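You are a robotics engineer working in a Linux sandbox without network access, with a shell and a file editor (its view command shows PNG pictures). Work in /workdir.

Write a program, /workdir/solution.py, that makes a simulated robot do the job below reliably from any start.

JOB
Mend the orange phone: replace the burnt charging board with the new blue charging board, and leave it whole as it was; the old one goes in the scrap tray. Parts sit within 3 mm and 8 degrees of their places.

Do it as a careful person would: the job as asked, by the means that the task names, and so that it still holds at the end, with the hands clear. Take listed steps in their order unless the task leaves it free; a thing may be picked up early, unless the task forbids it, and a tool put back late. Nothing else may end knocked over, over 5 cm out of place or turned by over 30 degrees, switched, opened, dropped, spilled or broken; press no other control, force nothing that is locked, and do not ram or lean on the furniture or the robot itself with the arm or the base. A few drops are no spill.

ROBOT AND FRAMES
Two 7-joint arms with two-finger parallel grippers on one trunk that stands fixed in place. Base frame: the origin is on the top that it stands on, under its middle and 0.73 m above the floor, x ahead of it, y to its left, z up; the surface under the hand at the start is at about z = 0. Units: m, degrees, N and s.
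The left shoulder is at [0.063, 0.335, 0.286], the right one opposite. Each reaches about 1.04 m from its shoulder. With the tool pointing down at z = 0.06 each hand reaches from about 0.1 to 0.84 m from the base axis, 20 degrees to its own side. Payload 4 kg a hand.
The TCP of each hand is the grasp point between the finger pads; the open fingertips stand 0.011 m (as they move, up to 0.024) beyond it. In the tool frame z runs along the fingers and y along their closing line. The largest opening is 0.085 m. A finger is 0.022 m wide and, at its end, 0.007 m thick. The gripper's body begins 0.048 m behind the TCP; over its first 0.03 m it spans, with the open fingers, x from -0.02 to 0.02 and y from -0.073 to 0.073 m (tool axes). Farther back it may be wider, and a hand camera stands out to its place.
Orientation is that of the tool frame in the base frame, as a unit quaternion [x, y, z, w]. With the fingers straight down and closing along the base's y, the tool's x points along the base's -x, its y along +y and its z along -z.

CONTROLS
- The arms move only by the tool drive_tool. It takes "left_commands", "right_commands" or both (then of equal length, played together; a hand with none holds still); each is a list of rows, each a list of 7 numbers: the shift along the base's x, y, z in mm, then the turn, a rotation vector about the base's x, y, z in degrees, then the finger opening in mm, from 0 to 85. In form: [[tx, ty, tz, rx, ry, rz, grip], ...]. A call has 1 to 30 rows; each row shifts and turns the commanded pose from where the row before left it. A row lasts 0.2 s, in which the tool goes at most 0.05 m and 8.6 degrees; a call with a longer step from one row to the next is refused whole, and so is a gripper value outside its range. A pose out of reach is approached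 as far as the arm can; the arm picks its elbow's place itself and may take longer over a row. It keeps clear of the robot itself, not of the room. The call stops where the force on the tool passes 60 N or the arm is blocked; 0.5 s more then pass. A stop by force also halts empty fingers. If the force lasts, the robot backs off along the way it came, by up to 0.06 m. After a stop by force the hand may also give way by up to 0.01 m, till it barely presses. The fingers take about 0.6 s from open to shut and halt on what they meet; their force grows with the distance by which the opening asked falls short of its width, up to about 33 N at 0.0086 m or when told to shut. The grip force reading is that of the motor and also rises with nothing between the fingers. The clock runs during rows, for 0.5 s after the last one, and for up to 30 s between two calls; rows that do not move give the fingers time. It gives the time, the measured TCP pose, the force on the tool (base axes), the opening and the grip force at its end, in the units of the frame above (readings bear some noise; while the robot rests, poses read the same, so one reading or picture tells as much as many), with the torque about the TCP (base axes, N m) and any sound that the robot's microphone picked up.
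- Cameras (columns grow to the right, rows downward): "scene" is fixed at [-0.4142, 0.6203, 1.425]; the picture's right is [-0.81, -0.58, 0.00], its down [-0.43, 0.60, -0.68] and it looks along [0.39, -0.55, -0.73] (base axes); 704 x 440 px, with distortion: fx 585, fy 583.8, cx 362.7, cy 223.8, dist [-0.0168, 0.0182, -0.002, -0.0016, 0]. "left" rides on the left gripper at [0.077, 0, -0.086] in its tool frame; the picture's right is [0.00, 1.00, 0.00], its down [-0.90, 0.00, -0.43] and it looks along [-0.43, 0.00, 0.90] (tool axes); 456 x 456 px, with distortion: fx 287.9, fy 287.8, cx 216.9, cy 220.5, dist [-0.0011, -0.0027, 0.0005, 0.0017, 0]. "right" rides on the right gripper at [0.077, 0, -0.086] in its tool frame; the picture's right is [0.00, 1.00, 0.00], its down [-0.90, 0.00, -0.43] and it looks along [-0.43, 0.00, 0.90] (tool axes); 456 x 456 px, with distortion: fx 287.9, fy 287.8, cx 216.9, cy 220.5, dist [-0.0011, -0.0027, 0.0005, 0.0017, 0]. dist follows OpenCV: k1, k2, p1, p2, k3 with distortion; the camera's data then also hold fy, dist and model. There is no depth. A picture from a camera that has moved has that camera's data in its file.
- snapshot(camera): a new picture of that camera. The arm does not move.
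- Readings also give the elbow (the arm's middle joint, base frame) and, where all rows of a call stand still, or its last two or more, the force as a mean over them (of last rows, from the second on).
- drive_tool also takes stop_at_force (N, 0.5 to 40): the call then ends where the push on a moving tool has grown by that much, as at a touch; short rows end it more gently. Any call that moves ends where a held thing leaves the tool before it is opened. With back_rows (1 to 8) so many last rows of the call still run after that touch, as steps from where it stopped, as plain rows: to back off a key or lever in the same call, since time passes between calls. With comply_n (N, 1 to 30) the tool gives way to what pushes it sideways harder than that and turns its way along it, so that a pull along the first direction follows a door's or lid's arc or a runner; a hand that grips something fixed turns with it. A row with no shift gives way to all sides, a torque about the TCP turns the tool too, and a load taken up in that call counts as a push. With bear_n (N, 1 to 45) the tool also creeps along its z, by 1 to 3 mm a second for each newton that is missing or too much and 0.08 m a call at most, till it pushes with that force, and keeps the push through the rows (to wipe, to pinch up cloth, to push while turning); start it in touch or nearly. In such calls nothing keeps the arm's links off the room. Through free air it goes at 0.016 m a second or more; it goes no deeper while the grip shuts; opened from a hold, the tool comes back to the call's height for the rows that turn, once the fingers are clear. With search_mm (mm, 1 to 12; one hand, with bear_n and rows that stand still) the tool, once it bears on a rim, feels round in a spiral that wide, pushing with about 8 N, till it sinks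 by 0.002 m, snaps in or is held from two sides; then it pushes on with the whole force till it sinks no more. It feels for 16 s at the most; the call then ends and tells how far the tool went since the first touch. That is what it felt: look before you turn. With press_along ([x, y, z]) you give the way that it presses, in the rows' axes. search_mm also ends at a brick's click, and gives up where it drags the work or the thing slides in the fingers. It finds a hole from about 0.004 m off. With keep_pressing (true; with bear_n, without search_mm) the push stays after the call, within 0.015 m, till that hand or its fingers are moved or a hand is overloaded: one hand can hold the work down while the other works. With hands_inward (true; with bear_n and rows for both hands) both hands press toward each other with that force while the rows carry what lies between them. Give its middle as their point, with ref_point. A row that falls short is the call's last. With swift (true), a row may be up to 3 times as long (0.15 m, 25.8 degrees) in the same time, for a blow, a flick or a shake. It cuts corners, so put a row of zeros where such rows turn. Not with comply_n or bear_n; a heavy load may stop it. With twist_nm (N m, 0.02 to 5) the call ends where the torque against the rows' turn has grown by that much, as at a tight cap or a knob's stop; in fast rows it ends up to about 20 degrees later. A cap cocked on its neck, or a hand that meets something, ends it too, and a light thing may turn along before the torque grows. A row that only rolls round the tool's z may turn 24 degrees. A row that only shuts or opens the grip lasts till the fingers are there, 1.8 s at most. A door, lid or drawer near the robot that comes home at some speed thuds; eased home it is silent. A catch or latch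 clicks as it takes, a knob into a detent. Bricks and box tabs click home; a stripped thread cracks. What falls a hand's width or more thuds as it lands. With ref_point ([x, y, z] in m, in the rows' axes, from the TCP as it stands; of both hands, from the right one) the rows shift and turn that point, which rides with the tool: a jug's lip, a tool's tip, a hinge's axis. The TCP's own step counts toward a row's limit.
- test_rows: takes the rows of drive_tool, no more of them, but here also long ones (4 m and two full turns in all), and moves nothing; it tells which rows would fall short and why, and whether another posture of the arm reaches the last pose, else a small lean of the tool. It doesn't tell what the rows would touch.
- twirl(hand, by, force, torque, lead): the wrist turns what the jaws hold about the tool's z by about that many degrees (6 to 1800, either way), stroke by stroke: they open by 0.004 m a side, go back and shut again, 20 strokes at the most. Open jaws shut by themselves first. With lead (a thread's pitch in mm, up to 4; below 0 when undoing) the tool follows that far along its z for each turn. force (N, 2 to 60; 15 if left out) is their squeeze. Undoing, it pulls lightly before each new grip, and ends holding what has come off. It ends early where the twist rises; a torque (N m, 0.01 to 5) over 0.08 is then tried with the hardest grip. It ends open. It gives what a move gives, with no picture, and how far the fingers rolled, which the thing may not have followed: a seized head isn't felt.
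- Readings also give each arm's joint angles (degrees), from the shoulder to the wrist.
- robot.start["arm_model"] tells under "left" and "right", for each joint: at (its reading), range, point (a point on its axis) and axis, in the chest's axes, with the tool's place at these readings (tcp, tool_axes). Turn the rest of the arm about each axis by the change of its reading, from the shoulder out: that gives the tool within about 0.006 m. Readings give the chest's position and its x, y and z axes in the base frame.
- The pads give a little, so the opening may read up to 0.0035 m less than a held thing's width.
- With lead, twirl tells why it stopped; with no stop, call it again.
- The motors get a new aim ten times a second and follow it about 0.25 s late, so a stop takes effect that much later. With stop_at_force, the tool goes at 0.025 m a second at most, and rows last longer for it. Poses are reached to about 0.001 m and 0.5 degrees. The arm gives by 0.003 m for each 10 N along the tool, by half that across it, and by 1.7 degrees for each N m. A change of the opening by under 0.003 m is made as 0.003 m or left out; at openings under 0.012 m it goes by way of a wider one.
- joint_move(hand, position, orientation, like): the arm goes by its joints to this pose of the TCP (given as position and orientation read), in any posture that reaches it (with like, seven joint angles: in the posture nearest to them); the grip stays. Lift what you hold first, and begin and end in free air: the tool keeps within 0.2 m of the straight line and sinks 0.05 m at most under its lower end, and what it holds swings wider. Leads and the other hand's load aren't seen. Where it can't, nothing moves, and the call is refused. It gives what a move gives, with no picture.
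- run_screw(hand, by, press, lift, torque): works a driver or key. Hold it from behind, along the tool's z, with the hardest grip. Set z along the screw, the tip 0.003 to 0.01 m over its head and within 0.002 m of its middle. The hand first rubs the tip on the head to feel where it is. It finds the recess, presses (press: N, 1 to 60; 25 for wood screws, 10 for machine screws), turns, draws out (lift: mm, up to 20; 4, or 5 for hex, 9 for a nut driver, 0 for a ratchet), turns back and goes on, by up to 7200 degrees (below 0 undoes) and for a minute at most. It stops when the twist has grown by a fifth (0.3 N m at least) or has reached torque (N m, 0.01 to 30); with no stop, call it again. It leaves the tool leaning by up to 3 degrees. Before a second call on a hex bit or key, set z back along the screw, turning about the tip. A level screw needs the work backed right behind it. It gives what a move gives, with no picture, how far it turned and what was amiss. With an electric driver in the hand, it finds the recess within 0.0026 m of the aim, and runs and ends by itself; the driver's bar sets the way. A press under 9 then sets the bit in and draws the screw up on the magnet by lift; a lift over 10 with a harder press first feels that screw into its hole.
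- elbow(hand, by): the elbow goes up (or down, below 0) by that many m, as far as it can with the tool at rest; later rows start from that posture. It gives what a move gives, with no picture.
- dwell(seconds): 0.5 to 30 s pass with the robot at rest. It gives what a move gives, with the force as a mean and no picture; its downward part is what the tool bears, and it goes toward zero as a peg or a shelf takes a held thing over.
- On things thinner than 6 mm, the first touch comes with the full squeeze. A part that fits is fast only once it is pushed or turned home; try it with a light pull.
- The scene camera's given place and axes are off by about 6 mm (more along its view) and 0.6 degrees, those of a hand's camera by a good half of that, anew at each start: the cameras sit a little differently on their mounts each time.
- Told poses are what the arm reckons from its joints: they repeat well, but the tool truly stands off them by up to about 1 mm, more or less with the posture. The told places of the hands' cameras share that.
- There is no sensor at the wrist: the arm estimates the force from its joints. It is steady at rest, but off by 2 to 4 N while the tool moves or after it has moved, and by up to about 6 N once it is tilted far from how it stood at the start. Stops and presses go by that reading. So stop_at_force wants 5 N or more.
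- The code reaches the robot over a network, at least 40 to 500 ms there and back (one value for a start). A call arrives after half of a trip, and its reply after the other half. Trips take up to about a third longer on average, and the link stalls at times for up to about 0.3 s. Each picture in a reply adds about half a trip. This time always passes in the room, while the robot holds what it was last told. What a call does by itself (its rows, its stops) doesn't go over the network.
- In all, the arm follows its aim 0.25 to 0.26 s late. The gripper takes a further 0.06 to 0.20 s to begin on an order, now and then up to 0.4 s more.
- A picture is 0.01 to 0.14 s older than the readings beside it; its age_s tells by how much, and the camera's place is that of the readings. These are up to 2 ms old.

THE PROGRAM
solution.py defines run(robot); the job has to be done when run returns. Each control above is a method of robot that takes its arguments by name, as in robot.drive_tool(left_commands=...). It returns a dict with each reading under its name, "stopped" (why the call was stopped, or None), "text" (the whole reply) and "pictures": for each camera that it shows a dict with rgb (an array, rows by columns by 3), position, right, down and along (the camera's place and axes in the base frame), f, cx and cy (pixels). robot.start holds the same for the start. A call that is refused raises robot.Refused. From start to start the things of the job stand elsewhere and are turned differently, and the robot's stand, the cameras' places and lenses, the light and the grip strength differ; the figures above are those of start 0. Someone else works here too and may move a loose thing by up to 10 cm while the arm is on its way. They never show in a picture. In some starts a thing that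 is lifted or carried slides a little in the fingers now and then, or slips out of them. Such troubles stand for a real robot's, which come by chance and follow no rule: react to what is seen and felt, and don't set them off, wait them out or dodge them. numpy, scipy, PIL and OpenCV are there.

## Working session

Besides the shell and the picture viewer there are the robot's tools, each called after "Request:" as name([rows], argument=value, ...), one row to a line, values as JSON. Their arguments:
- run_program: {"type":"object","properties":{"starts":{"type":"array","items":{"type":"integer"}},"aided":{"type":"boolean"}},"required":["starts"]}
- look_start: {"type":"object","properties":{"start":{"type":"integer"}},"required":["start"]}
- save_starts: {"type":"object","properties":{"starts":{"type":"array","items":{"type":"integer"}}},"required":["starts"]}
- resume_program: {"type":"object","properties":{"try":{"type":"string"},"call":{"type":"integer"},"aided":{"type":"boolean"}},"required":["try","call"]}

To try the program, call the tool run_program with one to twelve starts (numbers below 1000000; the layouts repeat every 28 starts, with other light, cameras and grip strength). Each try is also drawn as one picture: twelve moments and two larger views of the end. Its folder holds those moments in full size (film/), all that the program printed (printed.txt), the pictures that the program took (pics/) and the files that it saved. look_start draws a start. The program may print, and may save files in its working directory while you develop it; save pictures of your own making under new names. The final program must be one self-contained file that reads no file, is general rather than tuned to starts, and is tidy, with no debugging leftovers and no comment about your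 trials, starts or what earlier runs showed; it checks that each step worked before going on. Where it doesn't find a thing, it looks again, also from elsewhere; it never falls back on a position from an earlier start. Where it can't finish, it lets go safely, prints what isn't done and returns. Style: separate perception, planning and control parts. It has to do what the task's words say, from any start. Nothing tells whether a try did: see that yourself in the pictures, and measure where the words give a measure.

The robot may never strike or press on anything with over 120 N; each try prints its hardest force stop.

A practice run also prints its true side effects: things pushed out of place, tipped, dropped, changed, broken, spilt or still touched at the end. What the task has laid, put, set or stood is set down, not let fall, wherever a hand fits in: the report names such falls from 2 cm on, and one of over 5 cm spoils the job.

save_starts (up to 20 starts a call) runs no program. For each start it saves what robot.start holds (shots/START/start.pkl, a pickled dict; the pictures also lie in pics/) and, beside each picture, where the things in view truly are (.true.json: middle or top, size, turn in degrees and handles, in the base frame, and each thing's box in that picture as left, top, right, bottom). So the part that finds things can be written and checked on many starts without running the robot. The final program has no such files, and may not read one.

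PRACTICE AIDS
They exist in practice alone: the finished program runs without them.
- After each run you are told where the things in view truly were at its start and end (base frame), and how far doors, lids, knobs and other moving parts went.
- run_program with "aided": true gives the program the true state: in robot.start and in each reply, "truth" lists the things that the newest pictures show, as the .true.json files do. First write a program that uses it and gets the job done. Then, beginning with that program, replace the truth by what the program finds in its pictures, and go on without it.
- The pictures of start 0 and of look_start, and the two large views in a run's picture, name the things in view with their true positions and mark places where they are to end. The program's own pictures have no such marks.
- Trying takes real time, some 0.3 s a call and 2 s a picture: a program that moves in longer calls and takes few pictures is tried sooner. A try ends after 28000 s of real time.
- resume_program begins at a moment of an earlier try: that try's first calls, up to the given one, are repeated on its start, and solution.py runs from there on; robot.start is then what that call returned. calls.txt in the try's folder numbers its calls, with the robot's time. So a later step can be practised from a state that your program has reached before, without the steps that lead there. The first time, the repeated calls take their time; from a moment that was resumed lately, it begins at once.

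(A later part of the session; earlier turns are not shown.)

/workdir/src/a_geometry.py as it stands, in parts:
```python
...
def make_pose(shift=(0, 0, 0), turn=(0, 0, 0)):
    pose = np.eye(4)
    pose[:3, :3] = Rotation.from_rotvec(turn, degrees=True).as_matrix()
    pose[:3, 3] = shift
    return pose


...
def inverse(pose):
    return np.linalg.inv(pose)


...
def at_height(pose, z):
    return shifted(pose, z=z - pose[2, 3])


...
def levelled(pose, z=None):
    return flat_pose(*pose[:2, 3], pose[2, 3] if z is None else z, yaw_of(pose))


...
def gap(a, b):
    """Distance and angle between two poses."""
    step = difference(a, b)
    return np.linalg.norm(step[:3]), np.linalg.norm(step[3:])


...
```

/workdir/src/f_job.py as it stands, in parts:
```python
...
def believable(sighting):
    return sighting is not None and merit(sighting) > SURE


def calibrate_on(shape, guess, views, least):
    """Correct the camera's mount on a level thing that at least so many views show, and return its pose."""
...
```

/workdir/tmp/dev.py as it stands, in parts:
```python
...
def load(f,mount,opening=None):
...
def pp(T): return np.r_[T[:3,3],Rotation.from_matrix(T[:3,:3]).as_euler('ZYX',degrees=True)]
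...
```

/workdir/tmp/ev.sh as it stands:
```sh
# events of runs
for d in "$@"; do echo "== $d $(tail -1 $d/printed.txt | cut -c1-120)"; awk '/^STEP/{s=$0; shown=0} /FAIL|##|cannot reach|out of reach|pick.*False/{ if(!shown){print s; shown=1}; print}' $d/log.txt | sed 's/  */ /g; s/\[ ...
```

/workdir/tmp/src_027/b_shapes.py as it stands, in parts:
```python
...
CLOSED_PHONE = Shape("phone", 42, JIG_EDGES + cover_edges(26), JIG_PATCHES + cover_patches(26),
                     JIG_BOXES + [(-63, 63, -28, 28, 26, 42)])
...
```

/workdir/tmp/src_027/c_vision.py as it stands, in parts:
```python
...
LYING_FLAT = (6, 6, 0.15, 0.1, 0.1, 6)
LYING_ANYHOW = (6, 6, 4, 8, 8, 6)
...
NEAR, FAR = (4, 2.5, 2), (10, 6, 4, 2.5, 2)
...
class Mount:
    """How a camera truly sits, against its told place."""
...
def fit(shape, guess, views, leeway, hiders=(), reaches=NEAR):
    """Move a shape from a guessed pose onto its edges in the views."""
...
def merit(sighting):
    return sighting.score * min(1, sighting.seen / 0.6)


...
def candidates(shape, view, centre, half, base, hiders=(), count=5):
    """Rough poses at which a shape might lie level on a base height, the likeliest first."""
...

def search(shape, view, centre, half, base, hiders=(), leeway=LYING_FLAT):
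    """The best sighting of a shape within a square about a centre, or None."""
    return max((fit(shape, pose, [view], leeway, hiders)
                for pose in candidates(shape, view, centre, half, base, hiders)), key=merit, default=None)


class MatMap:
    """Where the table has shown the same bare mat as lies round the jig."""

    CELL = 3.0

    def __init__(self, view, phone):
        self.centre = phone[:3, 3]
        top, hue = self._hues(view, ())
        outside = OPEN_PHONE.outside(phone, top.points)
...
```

Request:
run_program(starts=[70,71,72,73,74,75,76,77,78,79], aided=true)

```text
start 70: the program ran to its end; ended at 209 s after 109 calls; force stops 0; side effects: none; picture: runs/030_start70/film.png
truly, at the start (base frame, m): new blue charging board middle [0.279, -0.171, 0.018], turned -103.0 degrees; orange back cover middle [0.195, -0.275, 0.034], turned -90.0 degrees; scrap top [0.265, -0.065, 0.004], turned -90.0 degrees; leaflet middle [0.475, -0.164, 0.133], turned -86.0 degrees; leaflet middle [0.465, -0.73, 0.133], turned -90.0 degrees; scrap tray middle [0.265, -0.065, 0.009], turned -90.0 degrees; white rest block middle [0.279, -0.171, 0.007], turned -103.0 degrees; brass nozzle middle [0.42, 0.13, 0.019], turned -90.0 degrees; green round cell middle [0.242, -0.54, 0.037], turned -90.0 degrees; green round cell middle [0.242, -0.496, 0.037], turned -90.0 degrees; steel barrel middle [0.24, 0.085, 0.037], turned -90.0 degrees; knurled ring nut middle [0.33, 0.145, 0.014], turned -90.0 degrees; wooden cell block middle [0.22, -0.54, 0.008], turned -90.0 degrees; green round cell middle [0.198, -0.496, 0.037], turned -90.0 degrees; perforated heat guard middle [0.42, 0.215, 0.016], turned -90.0 degrees; mica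 sleeve middle [0.24, 0.155, 0.025], turned -90.0 degrees
truly, at the end (base frame, m): new blue charging board middle [0.279, -0.171, 0.018], turned -103.0 degrees; thick battery pack middle [0.18, -0.091, 0.005], turned -90.0 degrees; speaker module middle [0.108, -0.092, 0.006], turned -90.0 degrees; orange back cover middle [0.18, -0.173, 0.008], turned -90.0 degrees; burnt charging board middle [0.147, -0.275, 0.03], turned -90.0 degrees; scrap top [0.265, -0.065, 0.004], turned -90.0 degrees; scrap tray middle [0.265, -0.065, 0.009], turned -90.0 degrees; white rest block middle [0.279, -0.171, 0.007], turned -103.0 degrees; steel barrel middle [0.24, 0.085, 0.037], turned -90.0 degrees; mica sleeve middle [0.24, 0.155, 0.025], turned -90.0 degrees; knurled ring nut middle [0.33, 0.145, 0.014], turned -90.0 degrees; green round cell middle [0.242, -0.584, 0.037], turned -90.0 degrees; green round cell middle [0.242, -0.54, 0.037], turned -90.0 degrees; green round cell middle [0.198, -0.584, 0.037], turned -90.0 degrees; leaflet middle [0.475, -0.164, 0.133], turned -86.0 degrees; green round cell middle [0.198, -0.54, 0.037], turned -90.0 degrees
Stopped: there is no room on the mat for the speaker module. Not done: flip; put the burnt charging board in the tray; put in the new charging board; put in the speaker module; put in the battery; put in the back cover.

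start 71: the program ran to its end; ended at 546 s after 254 calls; force stops 0; side effects: none; picture: runs/030_start71/film.png
truly, at the start (base frame, m): new blue charging board middle [0.242, -0.174, 0.018], turned -95.0 degrees; orange back cover middle [0.195, -0.275, 0.034], turned -90.0 degrees; scrap top [0.113, -0.168, 0.004], turned 4.0 degrees; leaflet middle [0.428, -0.127, 0.133], turned -84.0 degrees; green round cell middle [0.242, -0.496, 0.037], turned -90.0 degrees; green round cell middle [0.242, -0.54, 0.037], turned -90.0 degrees; green round cell middle [0.198, -0.496, 0.037], turned -90.0 degrees; green round cell middle [0.242, -0.584, 0.037], turned -90.0 degrees; green round cell middle [0.198, -0.54, 0.037], turned -90.0 degrees; green round cell middle [0.198, -0.584, 0.037], turned -90.0 degrees; wooden cell block middle [0.22, -0.54, 0.008], turned -90.0 degrees; leaflet middle [0.464, -0.73, 0.133], turned -90.0 degrees; brass nozzle middle [0.42, 0.13, 0.019], turned -90.0 degrees; steel barrel middle [0.24, 0.085, 0.037], turned -90.0 degrees; white rest block middle [0.242, -0.174, 0.007], turned -95.0 degrees; knurled ring nut middle [0.33, 0.145, 0.014], turned -90.0 degrees
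truly, at the end (base frame, m): orange back cover middle [0.195, -0.275, 0.034], turned -90.0 degrees; burnt charging board middle [0.113, -0.168, 0.008], turned -91.0 degrees; scrap top [0.113, -0.168, 0.004], turned 4.0 degrees; white rest block middle [0.242, -0.174, 0.007], turned -95.0 degrees; scrap tray middle [0.113, -0.168, 0.009], turned 4.0 degrees; green round cell middle [0.198, -0.496, 0.037], turned -90.0 degrees; green round cell middle [0.242, -0.496, 0.037], turned -90.0 degrees; leaflet middle [0.428, -0.127, 0.133], turned -84.0 degrees; yellow cell spacer middle [0.065, -0.48, 0.011], turned -90.0 degrees; green round cell middle [0.198, -0.54, 0.037], turned -90.0 degrees; green round cell middle [0.242, -0.54, 0.037], turned -90.0 degrees; wooden cell block middle [0.22, -0.54, 0.008], turned -90.0 degrees; green round cell middle [0.198, -0.584, 0.037], turned -90.0 degrees; green round cell middle [0.242, -0.584, 0.037], turned -90.0 degrees; leaflet middle [0.464, -0.73, 0.133], turned -90.0 degrees; black bottom cap middle [0.065, -0.595, 0.009], turned -90.0 degrees
The phone is mended.

start 72: the program ran to its end; ended at 1025 s after 433 calls; force stops 0; side effects: none; picture: runs/030_start72/film.png
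truly, at the start (base frame, m): new blue charging board middle [0.276, -0.17, 0.018], turned -67.0 degrees; orange back cover middle [0.195, -0.275, 0.034], turned -90.0 degrees; scrap top [0.265, -0.065, 0.004], turned -90.0 degrees; leaflet middle [0.432, -0.128, 0.133], turned -88.0 degrees; green round cell middle [0.242, -0.496, 0.037], turned -90.0 degrees; green round cell middle [0.242, -0.54, 0.037], turned -90.0 degrees; green round cell middle [0.198, -0.496, 0.037], turned -90.0 degrees; green round cell middle [0.242, -0.584, 0.037], turned -90.0 degrees; green round cell middle [0.198, -0.54, 0.037], turned -90.0 degrees; wooden cell block middle [0.22, -0.54, 0.008], turned -90.0 degrees; scrap tray middle [0.265, -0.065, 0.009], turned -90.0 degrees; green round cell middle [0.198, -0.584, 0.037], turned -90.0 degrees; brass nozzle middle [0.42, 0.13, 0.019], turned -90.0 degrees; white rest block middle [0.276, -0.17, 0.007], turned -67.0 degrees; leaflet middle [0.464, -0.73, 0.133], turned -90.0 degrees; steel barrel middle [0.24, 0.085, 0.037], turned -90.0 degrees
truly, at the end (base frame, m): orange back cover middle [0.195, -0.275, 0.034], turned -90.0 degrees; burnt charging board middle [0.265, -0.064, 0.008], turned -90.0 degrees; scrap top [0.265, -0.065, 0.004], turned -90.0 degrees; white rest block middle [0.276, -0.17, 0.007], turned -67.0 degrees; green round cell middle [0.198, -0.496, 0.037], turned -90.0 degrees; green round cell middle [0.242, -0.496, 0.037], turned -90.0 degrees; scrap tray middle [0.265, -0.065, 0.009], turned -90.0 degrees; leaflet middle [0.432, -0.128, 0.133], turned -88.0 degrees; yellow cell spacer middle [0.065, -0.48, 0.011], turned -90.0 degrees; green round cell middle [0.198, -0.54, 0.037], turned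 -90.0 degrees; green round cell middle [0.242, -0.54, 0.037], turned -90.0 degrees; wooden cell block middle [0.22, -0.54, 0.008], turned -90.0 degrees; green round cell middle [0.198, -0.584, 0.037], turned -90.0 degrees; green round cell middle [0.242, -0.584, 0.037], turned -90.0 degrees; leaflet middle [0.464, -0.73, 0.133], turned -90.0 degrees; black bottom cap middle [0.065, -0.595, 0.009], turned -90.0 degrees
Trying again: the battery slipped out of the fingers.
Trying again: something lies where the speaker module was to go.
Trying again: the speaker module needs a fresh grip.
The phone is mended.

start 73: the program ran to its end; ended at 612 s after 298 calls; force stops 0; side effects: none; picture: runs/030_start73/film.png
truly, at the start (base frame, m): new blue charging board middle [0.194, -0.165, 0.018], turned -83.0 degrees; orange back cover middle [0.195, -0.275, 0.034], turned -90.0 degrees; scrap top [0.265, -0.065, 0.004], turned -90.0 degrees; leaflet middle [0.464, -0.73, 0.133], turned -90.0 degrees; green round cell middle [0.242, -0.584, 0.037], turned -90.0 degrees; green round cell middle [0.242, -0.54, 0.037], turned -90.0 degrees; leaflet middle [0.492, -0.179, 0.133], turned -89.0 degrees; green round cell middle [0.242, -0.496, 0.037], turned -90.0 degrees; green round cell middle [0.198, -0.584, 0.037], turned -90.0 degrees; green round cell middle [0.198, -0.54, 0.037], turned -90.0 degrees; wooden cell block middle [0.22, -0.54, 0.008], turned -90.0 degrees; green round cell middle [0.198, -0.496, 0.037], turned -90.0 degrees; brass nozzle middle [0.42, 0.13, 0.019], turned -90.0 degrees; knurled ring nut middle [0.33, 0.145, 0.014], turned -90.0 degrees; steel barrel middle [0.24, 0.085, 0.037], turned -90.0 degrees;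 perforated heat guard middle [0.42, 0.215, 0.016], turned -90.0 degrees
truly, at the end (base frame, m): orange back cover middle [0.195, -0.275, 0.034], turned -90.0 degrees; white rest block middle [0.194, -0.165, 0.007], turned -83.0 degrees; green round cell middle [0.198, -0.496, 0.037], turned -90.0 degrees; green round cell middle [0.242, -0.496, 0.037], turned -90.0 degrees; yellow cell spacer middle [0.065, -0.48, 0.011], turned -90.0 degrees; green round cell middle [0.198, -0.54, 0.037], turned -90.0 degrees; green round cell middle [0.242, -0.54, 0.037], turned -90.0 degrees; wooden cell block middle [0.22, -0.54, 0.008], turned -90.0 degrees; leaflet middle [0.492, -0.179, 0.133], turned -89.0 degrees; green round cell middle [0.198, -0.584, 0.037], turned -90.0 degrees; green round cell middle [0.242, -0.584, 0.037], turned -90.0 degrees; leaflet middle [0.464, -0.73, 0.133], turned -90.0 degrees; black bottom cap middle [0.065, -0.595, 0.009], turned -90.0 degrees
The phone is mended.

start 74: the program ran to its end; ended at 691 s after 339 calls; force stops 0; side effects: none; picture: runs/030_start74/film.png
truly, at the start (base frame, m): new blue charging board middle [0.242, -0.17, 0.018], turned -102.0 degrees; orange back cover middle [0.195, -0.275, 0.034], turned -90.0 degrees; scrap top [0.265, -0.065, 0.004], turned -90.0 degrees; leaflet middle [0.536, -0.155, 0.133], turned -96.0 degrees; scrap tray middle [0.265, -0.065, 0.009], turned -90.0 degrees; steel barrel middle [0.24, 0.085, 0.037], turned -90.0 degrees; leaflet middle [0.464, -0.73, 0.133], turned -90.0 degrees; white rest block middle [0.242, -0.17, 0.007], turned -102.0 degrees; brass nozzle middle [0.42, 0.13, 0.019], turned -90.0 degrees; green round cell middle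 [0.242, -0.496, 0.037], turned -90.0 degrees; knurled ring nut middle [0.33, 0.145, 0.014], turned -90.0 degrees; green round cell middle [0.242, -0.54, 0.037], turned -90.0 degrees; mica sleeve middle [0.24, 0.155, 0.025], turned -90.0 degrees; wooden cell block middle [0.22, -0.54, 0.008], turned -90.0 degrees; perforated heat guard middle [0.42, 0.215, 0.016], turned -90.0 degrees; orange insulating ring middle [0.33, 0.225, 0.004], turned -90.0 degrees
truly, at the end (base frame, m): orange back cover middle [0.195, -0.275, 0.034], turned -90.0 degrees; burnt charging board middle [0.265, -0.067, 0.008], turned -90.0 degrees; scrap top [0.265, -0.065, 0.004], turned -90.0 degrees; white rest block middle [0.242, -0.17, 0.007], turned -102.0 degrees; green round cell middle [0.198, -0.496, 0.037], turned -90.0 degrees; green round cell middle [0.242, -0.496, 0.037], turned -90.0 degrees; scrap tray middle [0.265, -0.065, 0.009], turned -90.0 degrees; yellow cell spacer middle [0.065, -0.48, 0.011], turned -90.0 degrees; green round cell middle [0.198, -0.54, 0.037], turned -90.0 degrees; green round cell middle [0.242, -0.54, 0.037], turned -90.0 degrees; wooden cell block middle [0.22, -0.54, 0.008], turned -90.0 degrees; green round cell middle [0.198, -0.584, 0.037], turned -90.0 degrees; green round cell middle [0.242, -0.584, 0.037], turned -90.0 degrees; leaflet middle [0.536, -0.155, 0.133], turned -96.0 degrees; leaflet middle [0.464, -0.73, 0.133], turned -90.0 degrees; black bottom cap middle [0.065, -0.595, 0.009], turned -90.0 degrees
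Trying again: the speaker module needs a fresh grip.
The phone is mended.

start 75: the program ran to its end; ended at 605 s after 233 calls; force stops 0; side effects: none; picture: runs/030_start75/film.png
truly, at the start (base frame, m): new blue charging board middle [0.19, -0.16, 0.018], turned -91.0 degrees; orange back cover middle [0.195, -0.275, 0.034], turned -90.0 degrees; scrap top [0.265, -0.065, 0.004], turned -90.0 degrees; leaflet middle [0.465, -0.171, 0.133], turned -94.0 degrees; green round cell middle [0.242, -0.496, 0.037], turned -90.0 degrees; green round cell middle [0.242, -0.54, 0.037], turned -90.0 degrees; green round cell middle [0.242, -0.584, 0.037], turned -90.0 degrees; green round cell middle [0.198, -0.496, 0.037], turned -90.0 degrees; leaflet middle [0.464, -0.73, 0.133], turned -90.0 degrees; green round cell middle [0.198, -0.54, 0.037], turned -90.0 degrees; wooden cell block middle [0.22, -0.54, 0.008], turned -90.0 degrees; scrap tray middle [0.265, -0.065, 0.009], turned -90.0 degrees; green round cell middle [0.198, -0.584, 0.037], turned -90.0 degrees; brass nozzle middle [0.42, 0.13, 0.019], turned -90.0 degrees; steel barrel middle [0.24, 0.085, 0.037], turned -90.0 degrees; knurled ring nut middle [0.33, 0.145, 0.014], turned -90.0 degrees
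truly, at the end (base frame, m): new blue charging board middle [0.147, -0.275, 0.03], turned -90.0 degrees; thick battery pack middle [0.125, -0.176, 0.005], turned -90.0 degrees; speaker module middle [0.173, -0.083, 0.006], turned 0.0 degrees; orange back cover middle [0.285, -0.174, 0.008], turned -90.0 degrees; burnt charging board middle [0.265, -0.065, 0.008], turned -90.0 degrees; scrap top [0.265, -0.065, 0.004], turned -90.0 degrees; white rest block middle [0.19, -0.16, 0.007], turned -91.0 degrees; scrap tray middle [0.265, -0.065, 0.009], turned -90.0 degrees; steel barrel middle [0.24, 0.085, 0.037], turned -90.0 degrees; mica sleeve middle [0.24, 0.155, 0.025], turned -90.0 degrees; leaflet middle [0.465, -0.171, 0.133], turned -94.0 degrees; knurled ring nut middle [0.33, 0.145, 0.014], turned -90.0 degrees; ceramic heating core middle [0.24, 0.225, 0.032], turned -90.0 degrees; green round cell middle [0.242, -0.584, 0.037], turned -90.0 degrees; green round cell middle [0.242, -0.54, 0.037], turned -90.0 degrees; brass nozzle middle [0.42, 0.13, 0.019], turned -90.0 degrees
Stopped: there is no room on the mat for the speaker module. Not done: put in the speaker module; put in the battery; put in the back cover.

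start 76: the program ran to its end; ended at 529 s after 263 calls; force stops 0; side effects: none; picture: runs/030_start76/film.png
truly, at the start (base frame, m): new blue charging board middle [0.228, -0.14, 0.018], turned -74.0 degrees; orange back cover middle [0.195, -0.275, 0.034], turned -90.0 degrees; scrap top [0.322, -0.159, 0.004], turned -104.0 degrees; leaflet middle [0.541, -0.162, 0.133], turned -90.0 degrees; green round cell middle [0.242, -0.496, 0.037], turned -90.0 degrees; steel barrel middle [0.24, 0.085, 0.037], turned -90.0 degrees; scrap tray middle [0.322, -0.159, 0.009], turned -104.0 degrees; green round cell middle [0.242, -0.54, 0.037], turned -90.0 degrees; brass nozzle middle [0.42, 0.13, 0.019], turned -90.0 degrees; knurled ring nut middle [0.33, 0.145, 0.014], turned -90.0 degrees; green round cell middle [0.242, -0.584, 0.037], turned -90.0 degrees; white rest block middle [0.228, -0.14, 0.007], turned -74.0 degrees; green round cell middle [0.198, -0.496, 0.037], turned -90.0 degrees; leaflet middle [0.464, -0.73, 0.133], turned -90.0 degrees; green round cell middle [0.198, -0.54, 0.037], turned -90.0 degrees; mica sleeve middle [0.24, 0.155, 0.025], turned -90.0 degrees
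truly, at the end (base frame, m): orange back cover middle [0.195, -0.275, 0.034], turned -90.0 degrees; burnt charging board middle [0.323, -0.16, 0.008], turned -90.0 degrees; scrap top [0.322, -0.159, 0.004], turned -104.0 degrees; white rest block middle [0.228, -0.14, 0.007], turned -74.0 degrees; scrap tray middle [0.322, -0.159, 0.009], turned -104.0 degrees; green round cell middle [0.198, -0.496, 0.037], turned -90.0 degrees; green round cell middle [0.242, -0.496, 0.037], turned -90.0 degrees; yellow cell spacer middle [0.065, -0.48, 0.011], turned -90.0 degrees; green round cell middle [0.198, -0.54, 0.037], turned -90.0 degrees; green round cell middle [0.242, -0.54, 0.037], turned -90.0 degrees; wooden cell block middle [0.22, -0.54, 0.008], turned -90.0 degrees; green round cell middle [0.198, -0.584, 0.037], turned -90.0 degrees; green round cell middle [0.242, -0.584, 0.037], turned -90.0 degrees; leaflet middle [0.541, -0.162, 0.133], turned -90.0 degrees; leaflet middle [0.464, -0.73, 0.133], turned -90.0 degrees; black bottom cap middle [0.065, -0.595, 0.009], turned -90.0 degrees
The phone is mended.

start 77: the program ran to its end; ended at 636 s after 322 calls; force stops 0; side effects: none; picture: runs/030_start77/film.png
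truly, at the start (base frame, m): new blue charging board middle [0.24, -0.142, 0.018], turned -80.0 degrees; orange back cover middle [0.195, -0.275, 0.034], turned -90.0 degrees; scrap top [0.14, -0.16, 0.004], turned 64.0 degrees; leaflet middle [0.464, -0.73, 0.133], turned -90.0 degrees; leaflet middle [0.509, -0.144, 0.133], turned -100.0 degrees; green round cell middle [0.242, -0.584, 0.037], turned -90.0 degrees; green round cell middle [0.242, -0.54, 0.037], turned -90.0 degrees; green round cell middle [0.242, -0.496, 0.037], turned -90.0 degrees; green round cell middle [0.198, -0.584, 0.037], turned -90.0 degrees; green round cell middle [0.198, -0.54, 0.037], turned -90.0 degrees; wooden cell block middle [0.22, -0.54, 0.008], turned -90.0 degrees; brass nozzle middle [0.42, 0.13, 0.019], turned -90.0 degrees; green round cell middle [0.198, -0.496, 0.037], turned -90.0 degrees; white rest block middle [0.24, -0.142, 0.007], turned -80.0 degrees; steel barrel middle [0.24, 0.085, 0.037], turned -90.0 degrees; knurled ring nut middle [0.33, 0.145, 0.014], turned -90.0 degrees
truly, at the end (base frame, m): orange back cover middle [0.195, -0.275, 0.034], turned -90.0 degrees; burnt charging board middle [0.14, -0.158, 0.008], turned -90.0 degrees; scrap top [0.14, -0.16, 0.004], turned 64.0 degrees; scrap tray middle [0.14, -0.16, 0.009], turned 64.0 degrees; white rest block middle [0.24, -0.142, 0.007], turned -80.0 degrees; green round cell middle [0.198, -0.496, 0.037], turned -90.0 degrees; green round cell middle [0.242, -0.496, 0.037], turned -90.0 degrees; yellow cell spacer middle [0.065, -0.48, 0.011], turned -90.0 degrees; green round cell middle [0.198, -0.54, 0.037], turned -90.0 degrees; green round cell middle [0.242, -0.54, 0.037], turned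 -90.0 degrees; wooden cell block middle [0.22, -0.54, 0.008], turned -90.0 degrees; green round cell middle [0.198, -0.584, 0.037], turned -90.0 degrees; green round cell middle [0.242, -0.584, 0.037], turned -90.0 degrees; leaflet middle [0.509, -0.144, 0.133], turned -100.0 degrees; leaflet middle [0.464, -0.73, 0.133], turned -90.0 degrees; black bottom cap middle [0.065, -0.595, 0.009], turned -90.0 degrees
Trying again: the speaker module does not sit in its place.
The phone is mended.

start 78: the program ran to its end; ended at 489 s after 218 calls; force stops 0; side effects: none; picture: runs/030_start78/film.png
truly, at the start (base frame, m): new blue charging board middle [0.228, -0.171, 0.018], turned -101.0 degrees; orange back cover middle [0.195, -0.275, 0.034], turned -90.0 degrees; scrap top [0.265, -0.065, 0.004], turned -90.0 degrees; green round cell middle [0.242, -0.496, 0.037], turned -90.0 degrees; leaflet middle [0.448, -0.136, 0.133], turned -83.0 degrees; green round cell middle [0.242, -0.54, 0.037], turned -90.0 degrees; green round cell middle [0.242, -0.584, 0.037], turned -90.0 degrees; green round cell middle [0.198, -0.496, 0.037], turned -90.0 degrees; wooden cell block middle [0.22, -0.54, 0.008], turned -90.0 degrees; leaflet middle [0.464, -0.73, 0.133], turned -90.0 degrees; steel barrel middle [0.24, 0.085, 0.037], turned -90.0 degrees; brass nozzle middle [0.42, 0.13, 0.019], turned -90.0 degrees; scrap tray middle [0.265, -0.065, 0.009], turned -90.0 degrees; knurled ring nut middle [0.33, 0.145, 0.014], turned -90.0 degrees; mica sleeve middle [0.24, 0.155, 0.025], turned -90.0 degrees; perforated heat guard middle [0.42, 0.215, 0.016], turned -90.0 degrees
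truly, at the end (base frame, m): new blue charging board middle [0.147, -0.275, 0.03], turned -89.0 degrees; thick battery pack middle [0.294, -0.184, 0.005], turned 0.0 degrees; speaker module middle [0.171, -0.069, 0.006], turned 1.0 degrees; orange back cover middle [0.138, -0.139, 0.008], turned -90.0 degrees; burnt charging board middle [0.265, -0.064, 0.008], turned -89.0 degrees; scrap top [0.265, -0.065, 0.004], turned -90.0 degrees; scrap tray middle [0.265, -0.065, 0.009], turned -90.0 degrees; white rest block middle [0.228, -0.171, 0.007], turned -101.0 degrees; steel barrel middle [0.24, 0.085, 0.037], turned -90.0 degrees; mica sleeve middle [0.24, 0.155, 0.025], turned -90.0 degrees; leaflet middle [0.448, -0.136, 0.133], turned -83.0 degrees; knurled ring nut middle [0.33, 0.145, 0.014], turned -90.0 degrees; ceramic heating core middle [0.24, 0.225, 0.032], turned -90.0 degrees; brass nozzle middle [0.42, 0.13, 0.019], turned -90.0 degrees; green round cell middle [0.242, -0.584, 0.037], turned -90.0 degrees; green round cell middle [0.242, -0.54, 0.037], turned -90.0 degrees
Stopped: there is no room on the mat for the speaker module. Not done: put in the speaker module; put in the battery; put in the back cover.

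start 79: the program ran to its end; ended at 513 s after 211 calls; force stops 0; side effects: none; picture: runs/030_start79/film.png
truly, at the start (base frame, m): new blue charging board middle [0.184, -0.148, 0.018], turned -81.0 degrees; orange back cover middle [0.195, -0.275, 0.034], turned -90.0 degrees; scrap top [0.265, -0.065, 0.004], turned -90.0 degrees; leaflet middle [0.464, -0.73, 0.133], turned -90.0 degrees; leaflet middle [0.505, -0.137, 0.133], turned -87.0 degrees; scrap tray middle [0.265, -0.065, 0.009], turned -90.0 degrees; steel barrel middle [0.24, 0.085, 0.037], turned -90.0 degrees; brass nozzle middle [0.42, 0.13, 0.019], turned -90.0 degrees; green round cell middle [0.242, -0.54, 0.037], turned -90.0 degrees; knurled ring nut middle [0.33, 0.145, 0.014], turned -90.0 degrees; green round cell middle [0.242, -0.496, 0.037], turned -90.0 degrees; mica sleeve middle [0.24, 0.155, 0.025], turned -90.0 degrees; white rest block middle [0.184, -0.148, 0.007], turned -81.0 degrees; wooden cell block middle [0.22, -0.54, 0.008], turned -90.0 degrees; perforated heat guard middle [0.42, 0.215, 0.016], turned -90.0 degrees; orange insulating ring middle [0.33, 0.225, 0.004], turned -90.0 degrees
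truly, at the end (base frame, m): new blue charging board middle [0.147, -0.275, 0.03], turned -90.0 degrees; thick battery pack middle [0.122, -0.178, 0.005], turned -90.0 degrees; speaker module middle [0.16, -0.085, 0.006], turned -44.0 degrees; orange back cover middle [0.279, -0.174, 0.008], turned -90.0 degrees; burnt charging board middle [0.266, -0.064, 0.008], turned -90.0 degrees; scrap top [0.265, -0.065, 0.004], turned -90.0 degrees; white rest block middle [0.182, -0.148, 0.007], turned -81.0 degrees; scrap tray middle [0.265, -0.065, 0.009], turned -90.0 degrees; steel barrel middle [0.24, 0.085, 0.037], turned -90.0 degrees; mica sleeve middle [0.24, 0.155, 0.025], turned -90.0 degrees; knurled ring nut middle [0.33, 0.145, 0.014], turned -90.0 degrees; leaflet middle [0.505, -0.137, 0.133], turned -87.0 degrees; green round cell middle [0.242, -0.584, 0.037], turned -90.0 degrees; green round cell middle [0.242, -0.54, 0.037], turned -90.0 degrees; green round cell middle [0.198, -0.584, 0.037], turned -90.0 degrees; green round cell middle [0.198, -0.54, 0.037], turned -90.0 degrees
Trying again: the phone does not show clearly from close by.
Stopped: there is no room on the mat for the speaker module. Not done: put in the speaker module; put in the battery; put in the back cover.
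```

```bash
cd /workdir && sh tmp/ev.sh runs/030_*; sed -n 10,48p runs/030_start79/log.txt | sed 's/  */ /g' | cut -c1-200
```

```text
== runs/030_start70 Stopped: there is no room on the mat for the speaker module. Not done: flip; put the burnt charging board in the tray; p
STEP _flip speaker
 !! FAIL persist there is no room on the mat for the speaker
== runs/030_start71 The phone is mended.
STEP _flip speaker
 ## NO FLIP
== runs/030_start72 The phone is mended.
STEP take_out battery
 !! FAIL take_out the battery slipped out of the fingers
STEP _flip speaker
 ## FLIPPED
STEP put_in speaker
 !! FAIL put_in something lies where the speaker was to go
 cannot reach x3
 308 t795 put_in/fetch/pick/descend/move p[131. -148.6 63.9] h90.8 F[-0.7 1.4 1. ] o46.4 ['row 5 (row 5: the arm would meet the other arm; short by 0.
 >> pick ('speaker', False, (2, 0, 3.8), 0)
 315 t804 put_in/fetch/pick/descend/move p[129.5 -148. 69.9] h90.7 F[-1.5 -0.3 0.1] o50.4 ['row 3 (row 3: the arm would meet the other arm; short by 0
 >> pick ('speaker', False, (2, 0, 4), 0)
 322 t820 put_in/fetch/pick/descend/move p[129.5 -152.1 57.2] h-86.5 F[-0.4 -0.4 0.3] o46.4 ['row 6 (row 6: the arm would meet the other arm; short by
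 >> pick ('speaker', False, (2, 0, 3.8), 180)
 328 t833 put_in/fetch/pick/move p[129.5 -154.1 75. ] h4.5 F[-2.4 0.2 0.1] o47.2 ['row 12 (row 12: the arm would meet the other arm; short by 0.001 m 
 >> pick ('speaker', False, (-6, 0, 4), 270)
 !! FAIL put_in the speaker needs a fresh grip
== runs/030_start73 The phone is mended.
STEP _flip speaker
 cannot reach x1
 ## FLIPPED
== runs/030_start74 The phone is mended.
STEP _flip speaker
 ## FLIPPED
STEP put_in speaker
 >> pick ('speaker', False, (3, 0, 2), 180)
 cannot reach x1
 230 t516 put_in/locate_upright/locate/inspect/move p[182.1 -91.6 77.4] h-12.9 F[-2.1 -0.2 0.2] o67.5 ["row 2 (row 2: the arm would meet the robot's b
 232 t519 put_in/locate_upright/locate/inspect/move p[182.1 -91.8 77.5] h-12.9 F[-2.2 -0.2 0.1] o67.5 ["row 1 (row 1: the arm would meet the robot's b
 234 t520 put_in/fetch/pick/move p[182.1 -91.8 77.5] h-12.9 F[-2.3 -0.2 0.1] o47.5 ["row 1 (row 1: the arm would meet the robot's body; short by 0.001
 >> pick ('speaker', False, (-6, 0, 4), 90)
 235 t522 put_in/fetch/locate/inspect/move p[182.1 -91.8 77.4] h-12.9 F[-2.2 -0.2 0.1] o67.5 ["row 1 (row 1: the arm would meet the robot's body; shor
 237 t523 put_in/fetch/locate/inspect/move p[182.1 -91.8 77.4] h-12.9 F[-2.2 -0.3 0.2] o67.5 ["row 1 (row 1: the arm would meet the robot's body; shor
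 !! FAIL put_in the speaker needs a fresh grip
== runs/030_start75 Stopped: there is no room on the mat for the speaker module. Not done: put in the speaker module; put in the battery; pu
STEP _flip speaker
 cannot reach x5
 ## FLIPPED
STEP put_in speaker
 cannot reach x7
 !! FAIL put_in there is no room on the mat for the speaker
 cannot reach x1
== runs/030_start76 The phone is mended.
STEP _flip speaker
 cannot reach x2
 ## NO FLIP
STEP scrap burnt board
 cannot reach x2
== runs/030_start77 The phone is mended.
STEP _flip speaker
 ## FLIPPED
STEP put_in speaker
 !! FAIL put_in the speaker does not sit in its place
== runs/030_start78 Stopped: there is no room on the mat for the speaker module. Not done: put in the speaker module; put in the battery; pu
STEP _flip speaker
 cannot reach x1
 ## FLIPPED
STEP put_in speaker
 cannot reach x2
 !! FAIL put_in there is no room on the mat for the speaker
== runs/030_start79 Stopped: there is no room on the mat for the speaker module. Not done: put in the speaker module; put in the battery; pu
STEP measure_phone ()
 !! FAIL measure_phone the phone does not show clearly from close by
STEP _flip speaker
 cannot reach x4
 ## FLIPPED
STEP put_in speaker
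 cannot reach x1
 !! FAIL put_in there is no room on the mat for the speaker
 !! FAIL put_aside there is no room on the mat for the speaker
 6 t19 measure_phone/move p[ 236. -258.7 180.5] h-0.3 F[ 0.2 -0.4 1.6] o85.1 
 VIEW 2 call 7 measure_phone
 8 t23 measure_phone/move p[ 196.9 -278.7 125.9] h-65.3 F[ 0.7 -1.5 -0.5] o85.1 
 VIEW 3 call 9 measure_phone
 10 t28 measure_phone/move p[ 196.8 -279.2 126. ] h80.0 F[-0.9 -0.7 -0.9] o85.1 
 VIEW 4 call 11 measure_phone
 12 t32 measure_phone/move p[ 196.3 -279.3 125.4] h-0.1 F[ 0.3 -0.2 0.3] o85.1 
 VIEW 5 call 13 measure_phone
 14 t34 measure_phone/move p[ 181.8 -278.6 90.7] h-0.1 F[-0.6 -1. 0.2] o85.1 
 VIEW 6 call 15 measure_phone
 merit 0.93 1.00 calibrate_on
 merit 0.51 0.88 calibrate_on
 merit 0.55 0.88 calibrate_on
 merit 0.95 1.00 calibrate_on
 merit 0.36 0.95 calibrate_on
 !! FAIL measure_phone the phone does not show clearly from close by
 16 t38 measure_phone/move p[ 236.1 -258.6 181.2] h-0.1 F[-0.4 -0.7 -1.5] o85.1 
 VIEW 7 call 17 measure_phone
 18 t42 measure_phone/move p[ 197.6 -278.6 125.7] h-65.3 F[0.5 0. 0. ] o85.1 
 VIEW 8 call 19 measure_phone
 20 t48 measure_phone/move p[ 196.6 -278.3 126.5] h79.9 F[ 0.4 -1.2 0.6] o85.1 
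 VIEW 9 call 21 measure_phone
 22 t51 measure_phone/move p[ 197.1 -278.8 126.7] h-0.2 F[-1.9 -0.2 0.6] o85.1 
 VIEW 10 call 23 measure_phone
 24 t54 measure_phone/move p[ 181.7 -278.5 91.5] h-0.2 F[0. 0.1 0.4] o85.1 
 VIEW 11 call 25 measure_phone
 merit 0.93 1.00 calibrate_on
 merit 0.53 0.88 calibrate_on
 merit 0.55 0.88 calibrate_on
 merit 0.97 1.00 calibrate_on
 merit 0.90 1.00 calibrate_on
 merit 0.92 1.00 calibrate_on
 26 t57 measure_phone/set_fingers/rest p[ 181.8 -278.5 90.8] h-0.1 F[-0.1 0. 0.8] o0.0 
 27 t59 measure_phone/reach/move p[ 193.2 -277.5 76.8] h-0.1 F[-0.9 -0.2 -0.3] o0.0 
 28 t62 measure_phone/lower/move p[ 192.8 -277.4 66. ] h-0.1 F[-0.6 -0.6 1. ] o0.0 stopped in row 12 F 
 merit 0.93 1.00 calibrate_on
 merit 0.96 0.88 calibrate_on
 merit 0.97 0.88 calibrate_on
 merit 0.97 1.00 calibrate_on
```

```bash
cd /workdir && cat tmp/data.py; grep -h "measure_phone (\[\|measure_phone (a" runs/030_start79/log.txt | cut -c1-250; for d in runs/02[3-9]_* runs/030_*; do [ -f $d/log.txt ] && echo $d $(grep "calibrate_on" $d/log.txt | head -5 | awk '{print $2}'); done | awk '{m=1; for(i=2;i<=NF;i++) if($i<m)m=$i; if(m<0.8) print}'
```

```text
exec(open('tmp/dev.py').read())
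KEY={'cover':(COVER,8),'battery':(BATTERY,5),'speaker':(SPEAKER,6.15),'new blue':(NEW_BOARD,4.3),'burnt':(BURNT_BOARD,4.3),'tray':(TRAY,9)}
PART={'cover':COVER_PART,'battery':BATTERY_PART,'speaker':SPEAKER_PART,'new blue':NEW_PART,'burnt':BURNT_PART}
def run_views(d,lo=0,hi=999):
    fs=sorted(glob.glob(d+'/v*.pkl')); last=pickle.load(open(fs[-1],'rb')); m=Mount(); m.error=last['mount']
    for f in fs[lo:hi]:
        v=load(f,m); v.phone=last['phone']; yield v
def true_pose(v,key):
    """true pose (rounded), z snapped to the run's levels; None if tilted or in the air"""
    for t in v.truth or []:
        if key in t['name'] and 'centre' in t:
            c=np.array(t['centre'])*1000; z=c[2]-KEY[key][1]
            yaw=t['yaw']+(0 if key=='tray' else 90)
            if t.get('tilt',0)>1: return None
            lv=[l for l in (0,3.7,14,26,27.4) if abs(l-z)<0.9]
            if not lv: return None
            l=27.4 if key=='battery' and z>20 else 26 if z>20 else lv[0]
            return flat_pose(c[0],c[1],l+v.phone[2,3],yaw)
def true_hiders(v,key):
    H=[Solid(v.phone,OPEN_PHONE.boxes)]
    for k in KEY:
        if k!=key and k!='tray':
            P=true_pose(v,k)
            if P is not None: H.append(Solid(P,KEY[k][0].boxes))
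    for name,P in v.d['places'].items():
        for k,(s,_) in KEY.items():
            if s.name==name and k!=key and k!='tray' and name!=v.d['held'] and truth(v,k) is None: H.append(Solid(P,s.boxes))
    for k,(s,_) in KEY.items():
        if s.name==v.d['held'] and k!=key: H.append(Solid(v.tool@v.d['hold'],s.boxes))
    return H
runs/023_start45 0.93 0.55 0.55 0.99 0.86
runs/023_start49 0.93 0.97 0.57 0.98 0.84
runs/026_start45 0.93 0.55 0.94 0.99 0.88
runs/026_start67 0.95 0.53 0.54 0.99 0.87
runs/030_start76 0.76 0.95 0.96 0.97 0.86
runs/030_start79 0.93 0.51 0.55 0.95 0.36
```

```bash
cd /workdir && cat tmp/dev.py; cat > tmp/cal.py <<'E'
exec(open('tmp/data.py').read())
ims=[]
for d in sys.argv[1:]:
    fs=sorted(glob.glob(d+'/v*.pkl')); last=pickle.load(open(fs[-1],'rb')); print(d,'mount',pp(last['mount']),'phone',pp(last['phone']))
    for f in fs[1:6]:
        v=load(f,Mount()); g=v.d['phone']
        cs=candidates(CLOSED_PHONE,v,g[:2,3],30,0)
        out=[fit(CLOSED_PHONE,c,[v],LYING_ANYHOW) for c in cs]; b=max(out,key=merit)
        far=max((fit(CLOSED_PHONE,c,[v],LYING_ANYHOW,reaches=FAR) for c in cs),key=merit)
        again=fit(CLOSED_PHONE,b.pose,[v],LYING_ANYHOW,reaches=FAR)
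        print(len(cs),f"{merit(b):.2f}",pp(b.pose),f"far {merit(far):.2f}",pp(far.pose),f"again {merit(again):.2f}")
E
python tmp/cal.py runs/030_start79 runs/026_start67 runs/023_start45
```

```text
import sys,glob,pickle,time,os
os.chdir('/workdir')
for f in sorted(glob.glob('src/[a-e]_*.py')): exec(compile(open(f).read(),f,'exec'))
np.set_printoptions(precision=2,suppress=True,linewidth=170)
NOM=make_pose((77,0,-86),(-20.0,-19.97,88.42))
def load(f,mount,opening=None):
    d=pickle.load(open(f,'rb'))
    if isinstance(d,dict):
        v=View(d['pic'],d['told'],mount,[Solid(d['tool'],finger_boxes(d['opening']))]); v.tool=d['tool']; v.truth=d.get('truth'); v.rgb=d['pic']['rgb']; v.d=d
    else:
        pic,tp,tq,truth=d
        T=make_pose(np.array(tp)*1000,Rotation.from_quat(tq).as_rotvec(degrees=True))
        v=View(pic,T@NOM,mount,[Solid(T,finger_boxes(85 if opening is None else opening))]); v.tool=T; v.truth=truth; v.rgb=pic['rgb']
    v.name=f; return v
def pp(T): return np.r_[T[:3,3],Rotation.from_matrix(T[:3,:3]).as_euler('ZYX',degrees=True)]
def truth(v,key):
    for t in v.truth or []:
        if key in t['name'] and 'centre' in t: return np.r_[np.array(t['centre'])*1000,t['yaw']]
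def draw(v,items,S=2,crop=None,hiders=(),mask=False):
    im=cv2.resize(np.ascontiguousarray(v.rgb[...,::-1]),None,fx=S,fy=S,interpolation=cv2.INTER_CUBIC)
    if mask:
        for s in v.hiders:
            for b in s.boxes:
                P=np.array([(x,y,z) for x in b[:2] for y in b[2:4] for z in b[4:]])
                u=((v.project(transform(s.pose,P))+.5)*S).astype(np.int32); cv2.polylines(im,[cv2.convexHull(u)],True,(255,255,0),1)
    for shape,pose in items:
        m=EdgeMatch(v,shape,pose,2,hiders); u=v.project(transform(pose,m.points)); r=np.full(len(u),9.); r[m.found]=abs(m.misses(pose))
        for a,e in zip(u,r): cv2.circle(im,tuple(np.round((a+.5)*S-.5).astype(int).tolist()),1,(0,255,0) if e<0.7 else (0,255,255) if e<3 else (255,0,255),-1)
    if crop is not None:
        x,y,h=crop; x=int(np.clip(x,h,v.size[0]-h)); y=int(np.clip(y,h,v.size[1]-h)); im=im[int((y-h)*S):int((y+h)*S),int((x-h)*S):int((x+h)*S)].copy()
    cv2.putText(im,'/'.join(v.name.split('/')[-2:])[-38:-4],(3,14),0,0.45,(0,255,255),1)
    return im
def sheet(ims,cols,out='tmp/a.png'):
    h=max(i.shape[0] for i in ims); w=max(i.shape[1] for i in ims)
    ims=[cv2.copyMakeBorder(i,0,h-i.shape[0],0,w-i.shape[1],0) for i in ims]
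    while len(ims)%cols: ims.append(np.zeros_like(ims[0]))
    cv2.imwrite(out,np.vstack([np.hstack(ims[i:i+cols]) for i in range(0,len(ims),cols)]))
def mh(m): return np.r_[m.error[:3,3],Rotation.from_matrix(m.error[:3,:3]).as_rotvec(degrees=True)]

def cal(vs,shape=None,z=0):
    shape=shape or CLOSED_PHONE
    ps=[search(shape,v,(195,-275),30,0,leeway=LYING_ANYHOW).pose for v in vs]
    return calibrate(shape,flat_pose(195,-275,z,0),vs,ps)
def wrap(a): return (a+180)%360-180
runs/030_start79 mount [-1.92  0.82 -8.32 -0.25 -0.01 -0.12] phone [ 195.01 -275.13   -0.23    0.08   -0.02   -0.03]
2 0.93 [ 192.39 -277.33   -9.03   -0.16   -0.04   -0.16] far 0.93 [ 192.39 -277.34   -9.04   -0.16   -0.04   -0.18] again 0.93
2 0.51 [ 194.87 -278.56   -3.01    0.21    0.33   -3.63] far 0.96 [ 192.22 -273.6    -8.44   -0.11    0.09    0.33] again 0.96
2 0.55 [ 195.21 -272.72   -2.7    -0.6     1.06    3.94] far 0.97 [ 196.66 -278.     -8.41   -0.02   -0.16   -0.35] again 0.97
2 0.95 [ 192.87 -277.12   -8.33   -0.09   -0.27   -0.13] far 0.95 [ 192.87 -277.12   -8.33   -0.08   -0.28   -0.13] again 0.95
2 0.36 [ 197.27 -275.7    -2.75    0.01   -0.67    0.59] far 0.90 [ 192.65 -276.99   -8.15   -0.09   -0.22   -0.14] again 0.90
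runs/026_start67 mount [-2.49 -0.07 -8.19 -0.36  0.03  0.09] phone [ 195.33 -274.94   -0.23    0.3     0.09    0.05]
2 0.95 [ 190.83 -277.23   -7.92   -0.12    0.45    0.02] far 0.95 [ 190.83 -277.24   -7.92   -0.13    0.44    0.01] again 0.95
2 0.53 [ 190.26 -276.74   -2.4     0.4     1.19   -3.08] far 0.96 [ 191.24 -271.69   -7.76   -0.04    0.27    0.97] again 0.96
2 0.54 [ 195.66 -274.95   -2.13   -0.5     1.07    3.05] far 0.95 [ 197.08 -280.02   -7.47    0.01    0.03   -0.95] again 0.95
4 0.99 [ 191.48 -277.6    -7.6    -0.04    0.29   -0.11] far 0.99 [ 191.48 -277.6    -7.6    -0.04    0.28   -0.11] again 0.99
2 0.87 [ 191.43 -277.39   -7.37   -0.04    0.25   -0.09] far 0.87 [ 191.43 -277.39   -7.37   -0.04    0.25   -0.08] again 0.87
runs/023_start45 mount [ 1.    1.33 -6.11  0.39  0.14 -0.26] phone [ 194.91 -275.02   -0.04    0.01    0.09   -0.02]
2 0.93 [ 194.26 -273.33   -7.41    0.27    0.19    0.23] far 0.93 [ 194.26 -273.32   -7.4     0.27    0.19    0.23] again 0.93
2 0.55 [ 195.72 -277.59   -2.11    0.67    0.53   -3.12] far 0.87 [ 196.4  -273.1    -6.74    0.32   -0.3     0.77] again 0.87
2 0.55 [ 192.03 -270.08   -0.89   -0.16    1.21    3.92] far 0.95 [ 193.17 -275.49   -6.7     0.33    0.22   -0.27] again 0.95
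4 0.99 [ 194.44 -273.41   -6.37    0.25   -0.09    0.25] far 0.99 [ 194.43 -273.41   -6.41    0.25   -0.08    0.25] again 0.99
2 0.86 [ 194.13 -273.45   -6.26    0.35   -0.06    0.24] far 0.86 [ 194.13 -273.45   -6.26    0.35   -0.06    0.24] again 0.86
```

```bash
cd /workdir && python - <<'E'
p='src/c_vision.py'; s=open(p).read()
old=s[s.index('def search(shape'):s.index('class MatMap')]
new='''def search(shape, view, centre, half, base, hiders=(), leeway=LYING_FLAT):
    """The best sighting of a shape within a square about a centre, or None."""
    sightings = [fit(shape, pose, [view], leeway, hiders)
                 for pose in candidates(shape, view, centre, half, base, hiders)]
    if not sightings:
        return None
    best = max(sightings, key=merit)
    return max(best, fit(shape, best.pose, [view], leeway, hiders, FAR), key=merit)


'''
open(p,'w').write(s.replace(old,new))
E
cat > tmp/cal2.py <<'E'
exec(open('tmp/data.py').read())
exec(open('src/f_job.py').read())
E=[]
runs=sorted(glob.glob('runs/02[3-6]_*')+glob.glob('runs/030_*'))
for d in runs:
    fs=sorted(glob.glob(d+'/v*.pkl'))
    if len(fs)>8: E.append(pp(pickle.load(open(fs[-1],'rb'))['mount']))
E=np.array(E); print(len(E),'sd',E.std(0),'max',abs(E).max(0))
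rng=np.random.default_rng(0)
for d in runs[::4]:
    fs=sorted(glob.glob(d+'/v*.pkl')); last=pickle.load(open(fs[-1],'rb')); row=[]
    for dz in (-20,-15,15,20):
        err=make_pose((*rng.normal(0,5,2),dz),rng.normal(0,0.6,3)); m=Mount()
        vs=[load(f,m) for f in fs[:6]]
        for v in vs: v.told=v.told@last['mount']@inverse(err)
        s=search(CLOSED_PHONE,vs[0],(195,-150),300,0,leeway=LYING_ANYHOW)
        if not believable(s): row.append(f'find {merit(s):.2f}'); continue
        try:
            P=calibrate_on(CLOSED_PHONE,levelled(s.pose,0),vs[1:],3); P=calibrate_on(CLOSED_PHONE,at_height(P,last['phone'][2,3]),vs[1:],4)
            row.append(f"{merit(s):.2f} ok {gap(P,last['phone'])[0]:.2f}")
        except Mishap as e: row.append('CAL FAIL')
    print(d,row,flush=True)
E
python tmp/cal2.py
```

```text
39 sd [1.87 2.39 3.77 0.29 0.27 0.25] max [5.47 5.23 8.32 0.83 0.73 0.57]
runs/023_start43 ['CAL FAIL', 'CAL FAIL', '0.86 ok 0.01', '0.86 ok 0.01']
runs/023_start47 ['CAL FAIL', '0.85 ok 0.01', '0.83 ok 0.01', '0.83 ok 0.01']
runs/023_start51 ['CAL FAIL', 'CAL FAIL', '0.85 ok 0.02', '0.84 ok 0.01']
runs/024_start55 ['0.91 ok 0.01', 'CAL FAIL', '0.91 ok 0.01', '0.91 ok 0.01']
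runs/025_start59 ['CAL FAIL', '0.89 ok 0.00', '0.89 ok 0.01', '0.87 ok 0.01']
runs/026_start51 ['CAL FAIL', '0.85 ok 0.01', '0.85 ok 0.01', '0.87 ok 0.01']
runs/026_start63 ['CAL FAIL', '0.82 ok 0.01', '0.84 ok 0.01', '0.84 ok 0.01']
runs/026_start67 ['CAL FAIL', '0.92 ok 0.01', '0.92 ok 0.01', '0.92 ok 0.01']
runs/030_start73 ['CAL FAIL', 'CAL FAIL', '0.91 ok 0.01', '0.90 ok 0.01']Traceback (most recent call last):
  File "/workdir/tmp/cal2.py", line 17, in <module>
    if not believable(s): row.append(f'find {merit(s):.2f}'); continue
                                             ~~~~~^^^
  File "src/c_vision.py", line 188, in merit
    return sighting.score * min(1, sighting.seen / 0.6)
           ^^^^^^^^^^^^^^
AttributeError: 'NoneType' object has no attribute 'score'
```

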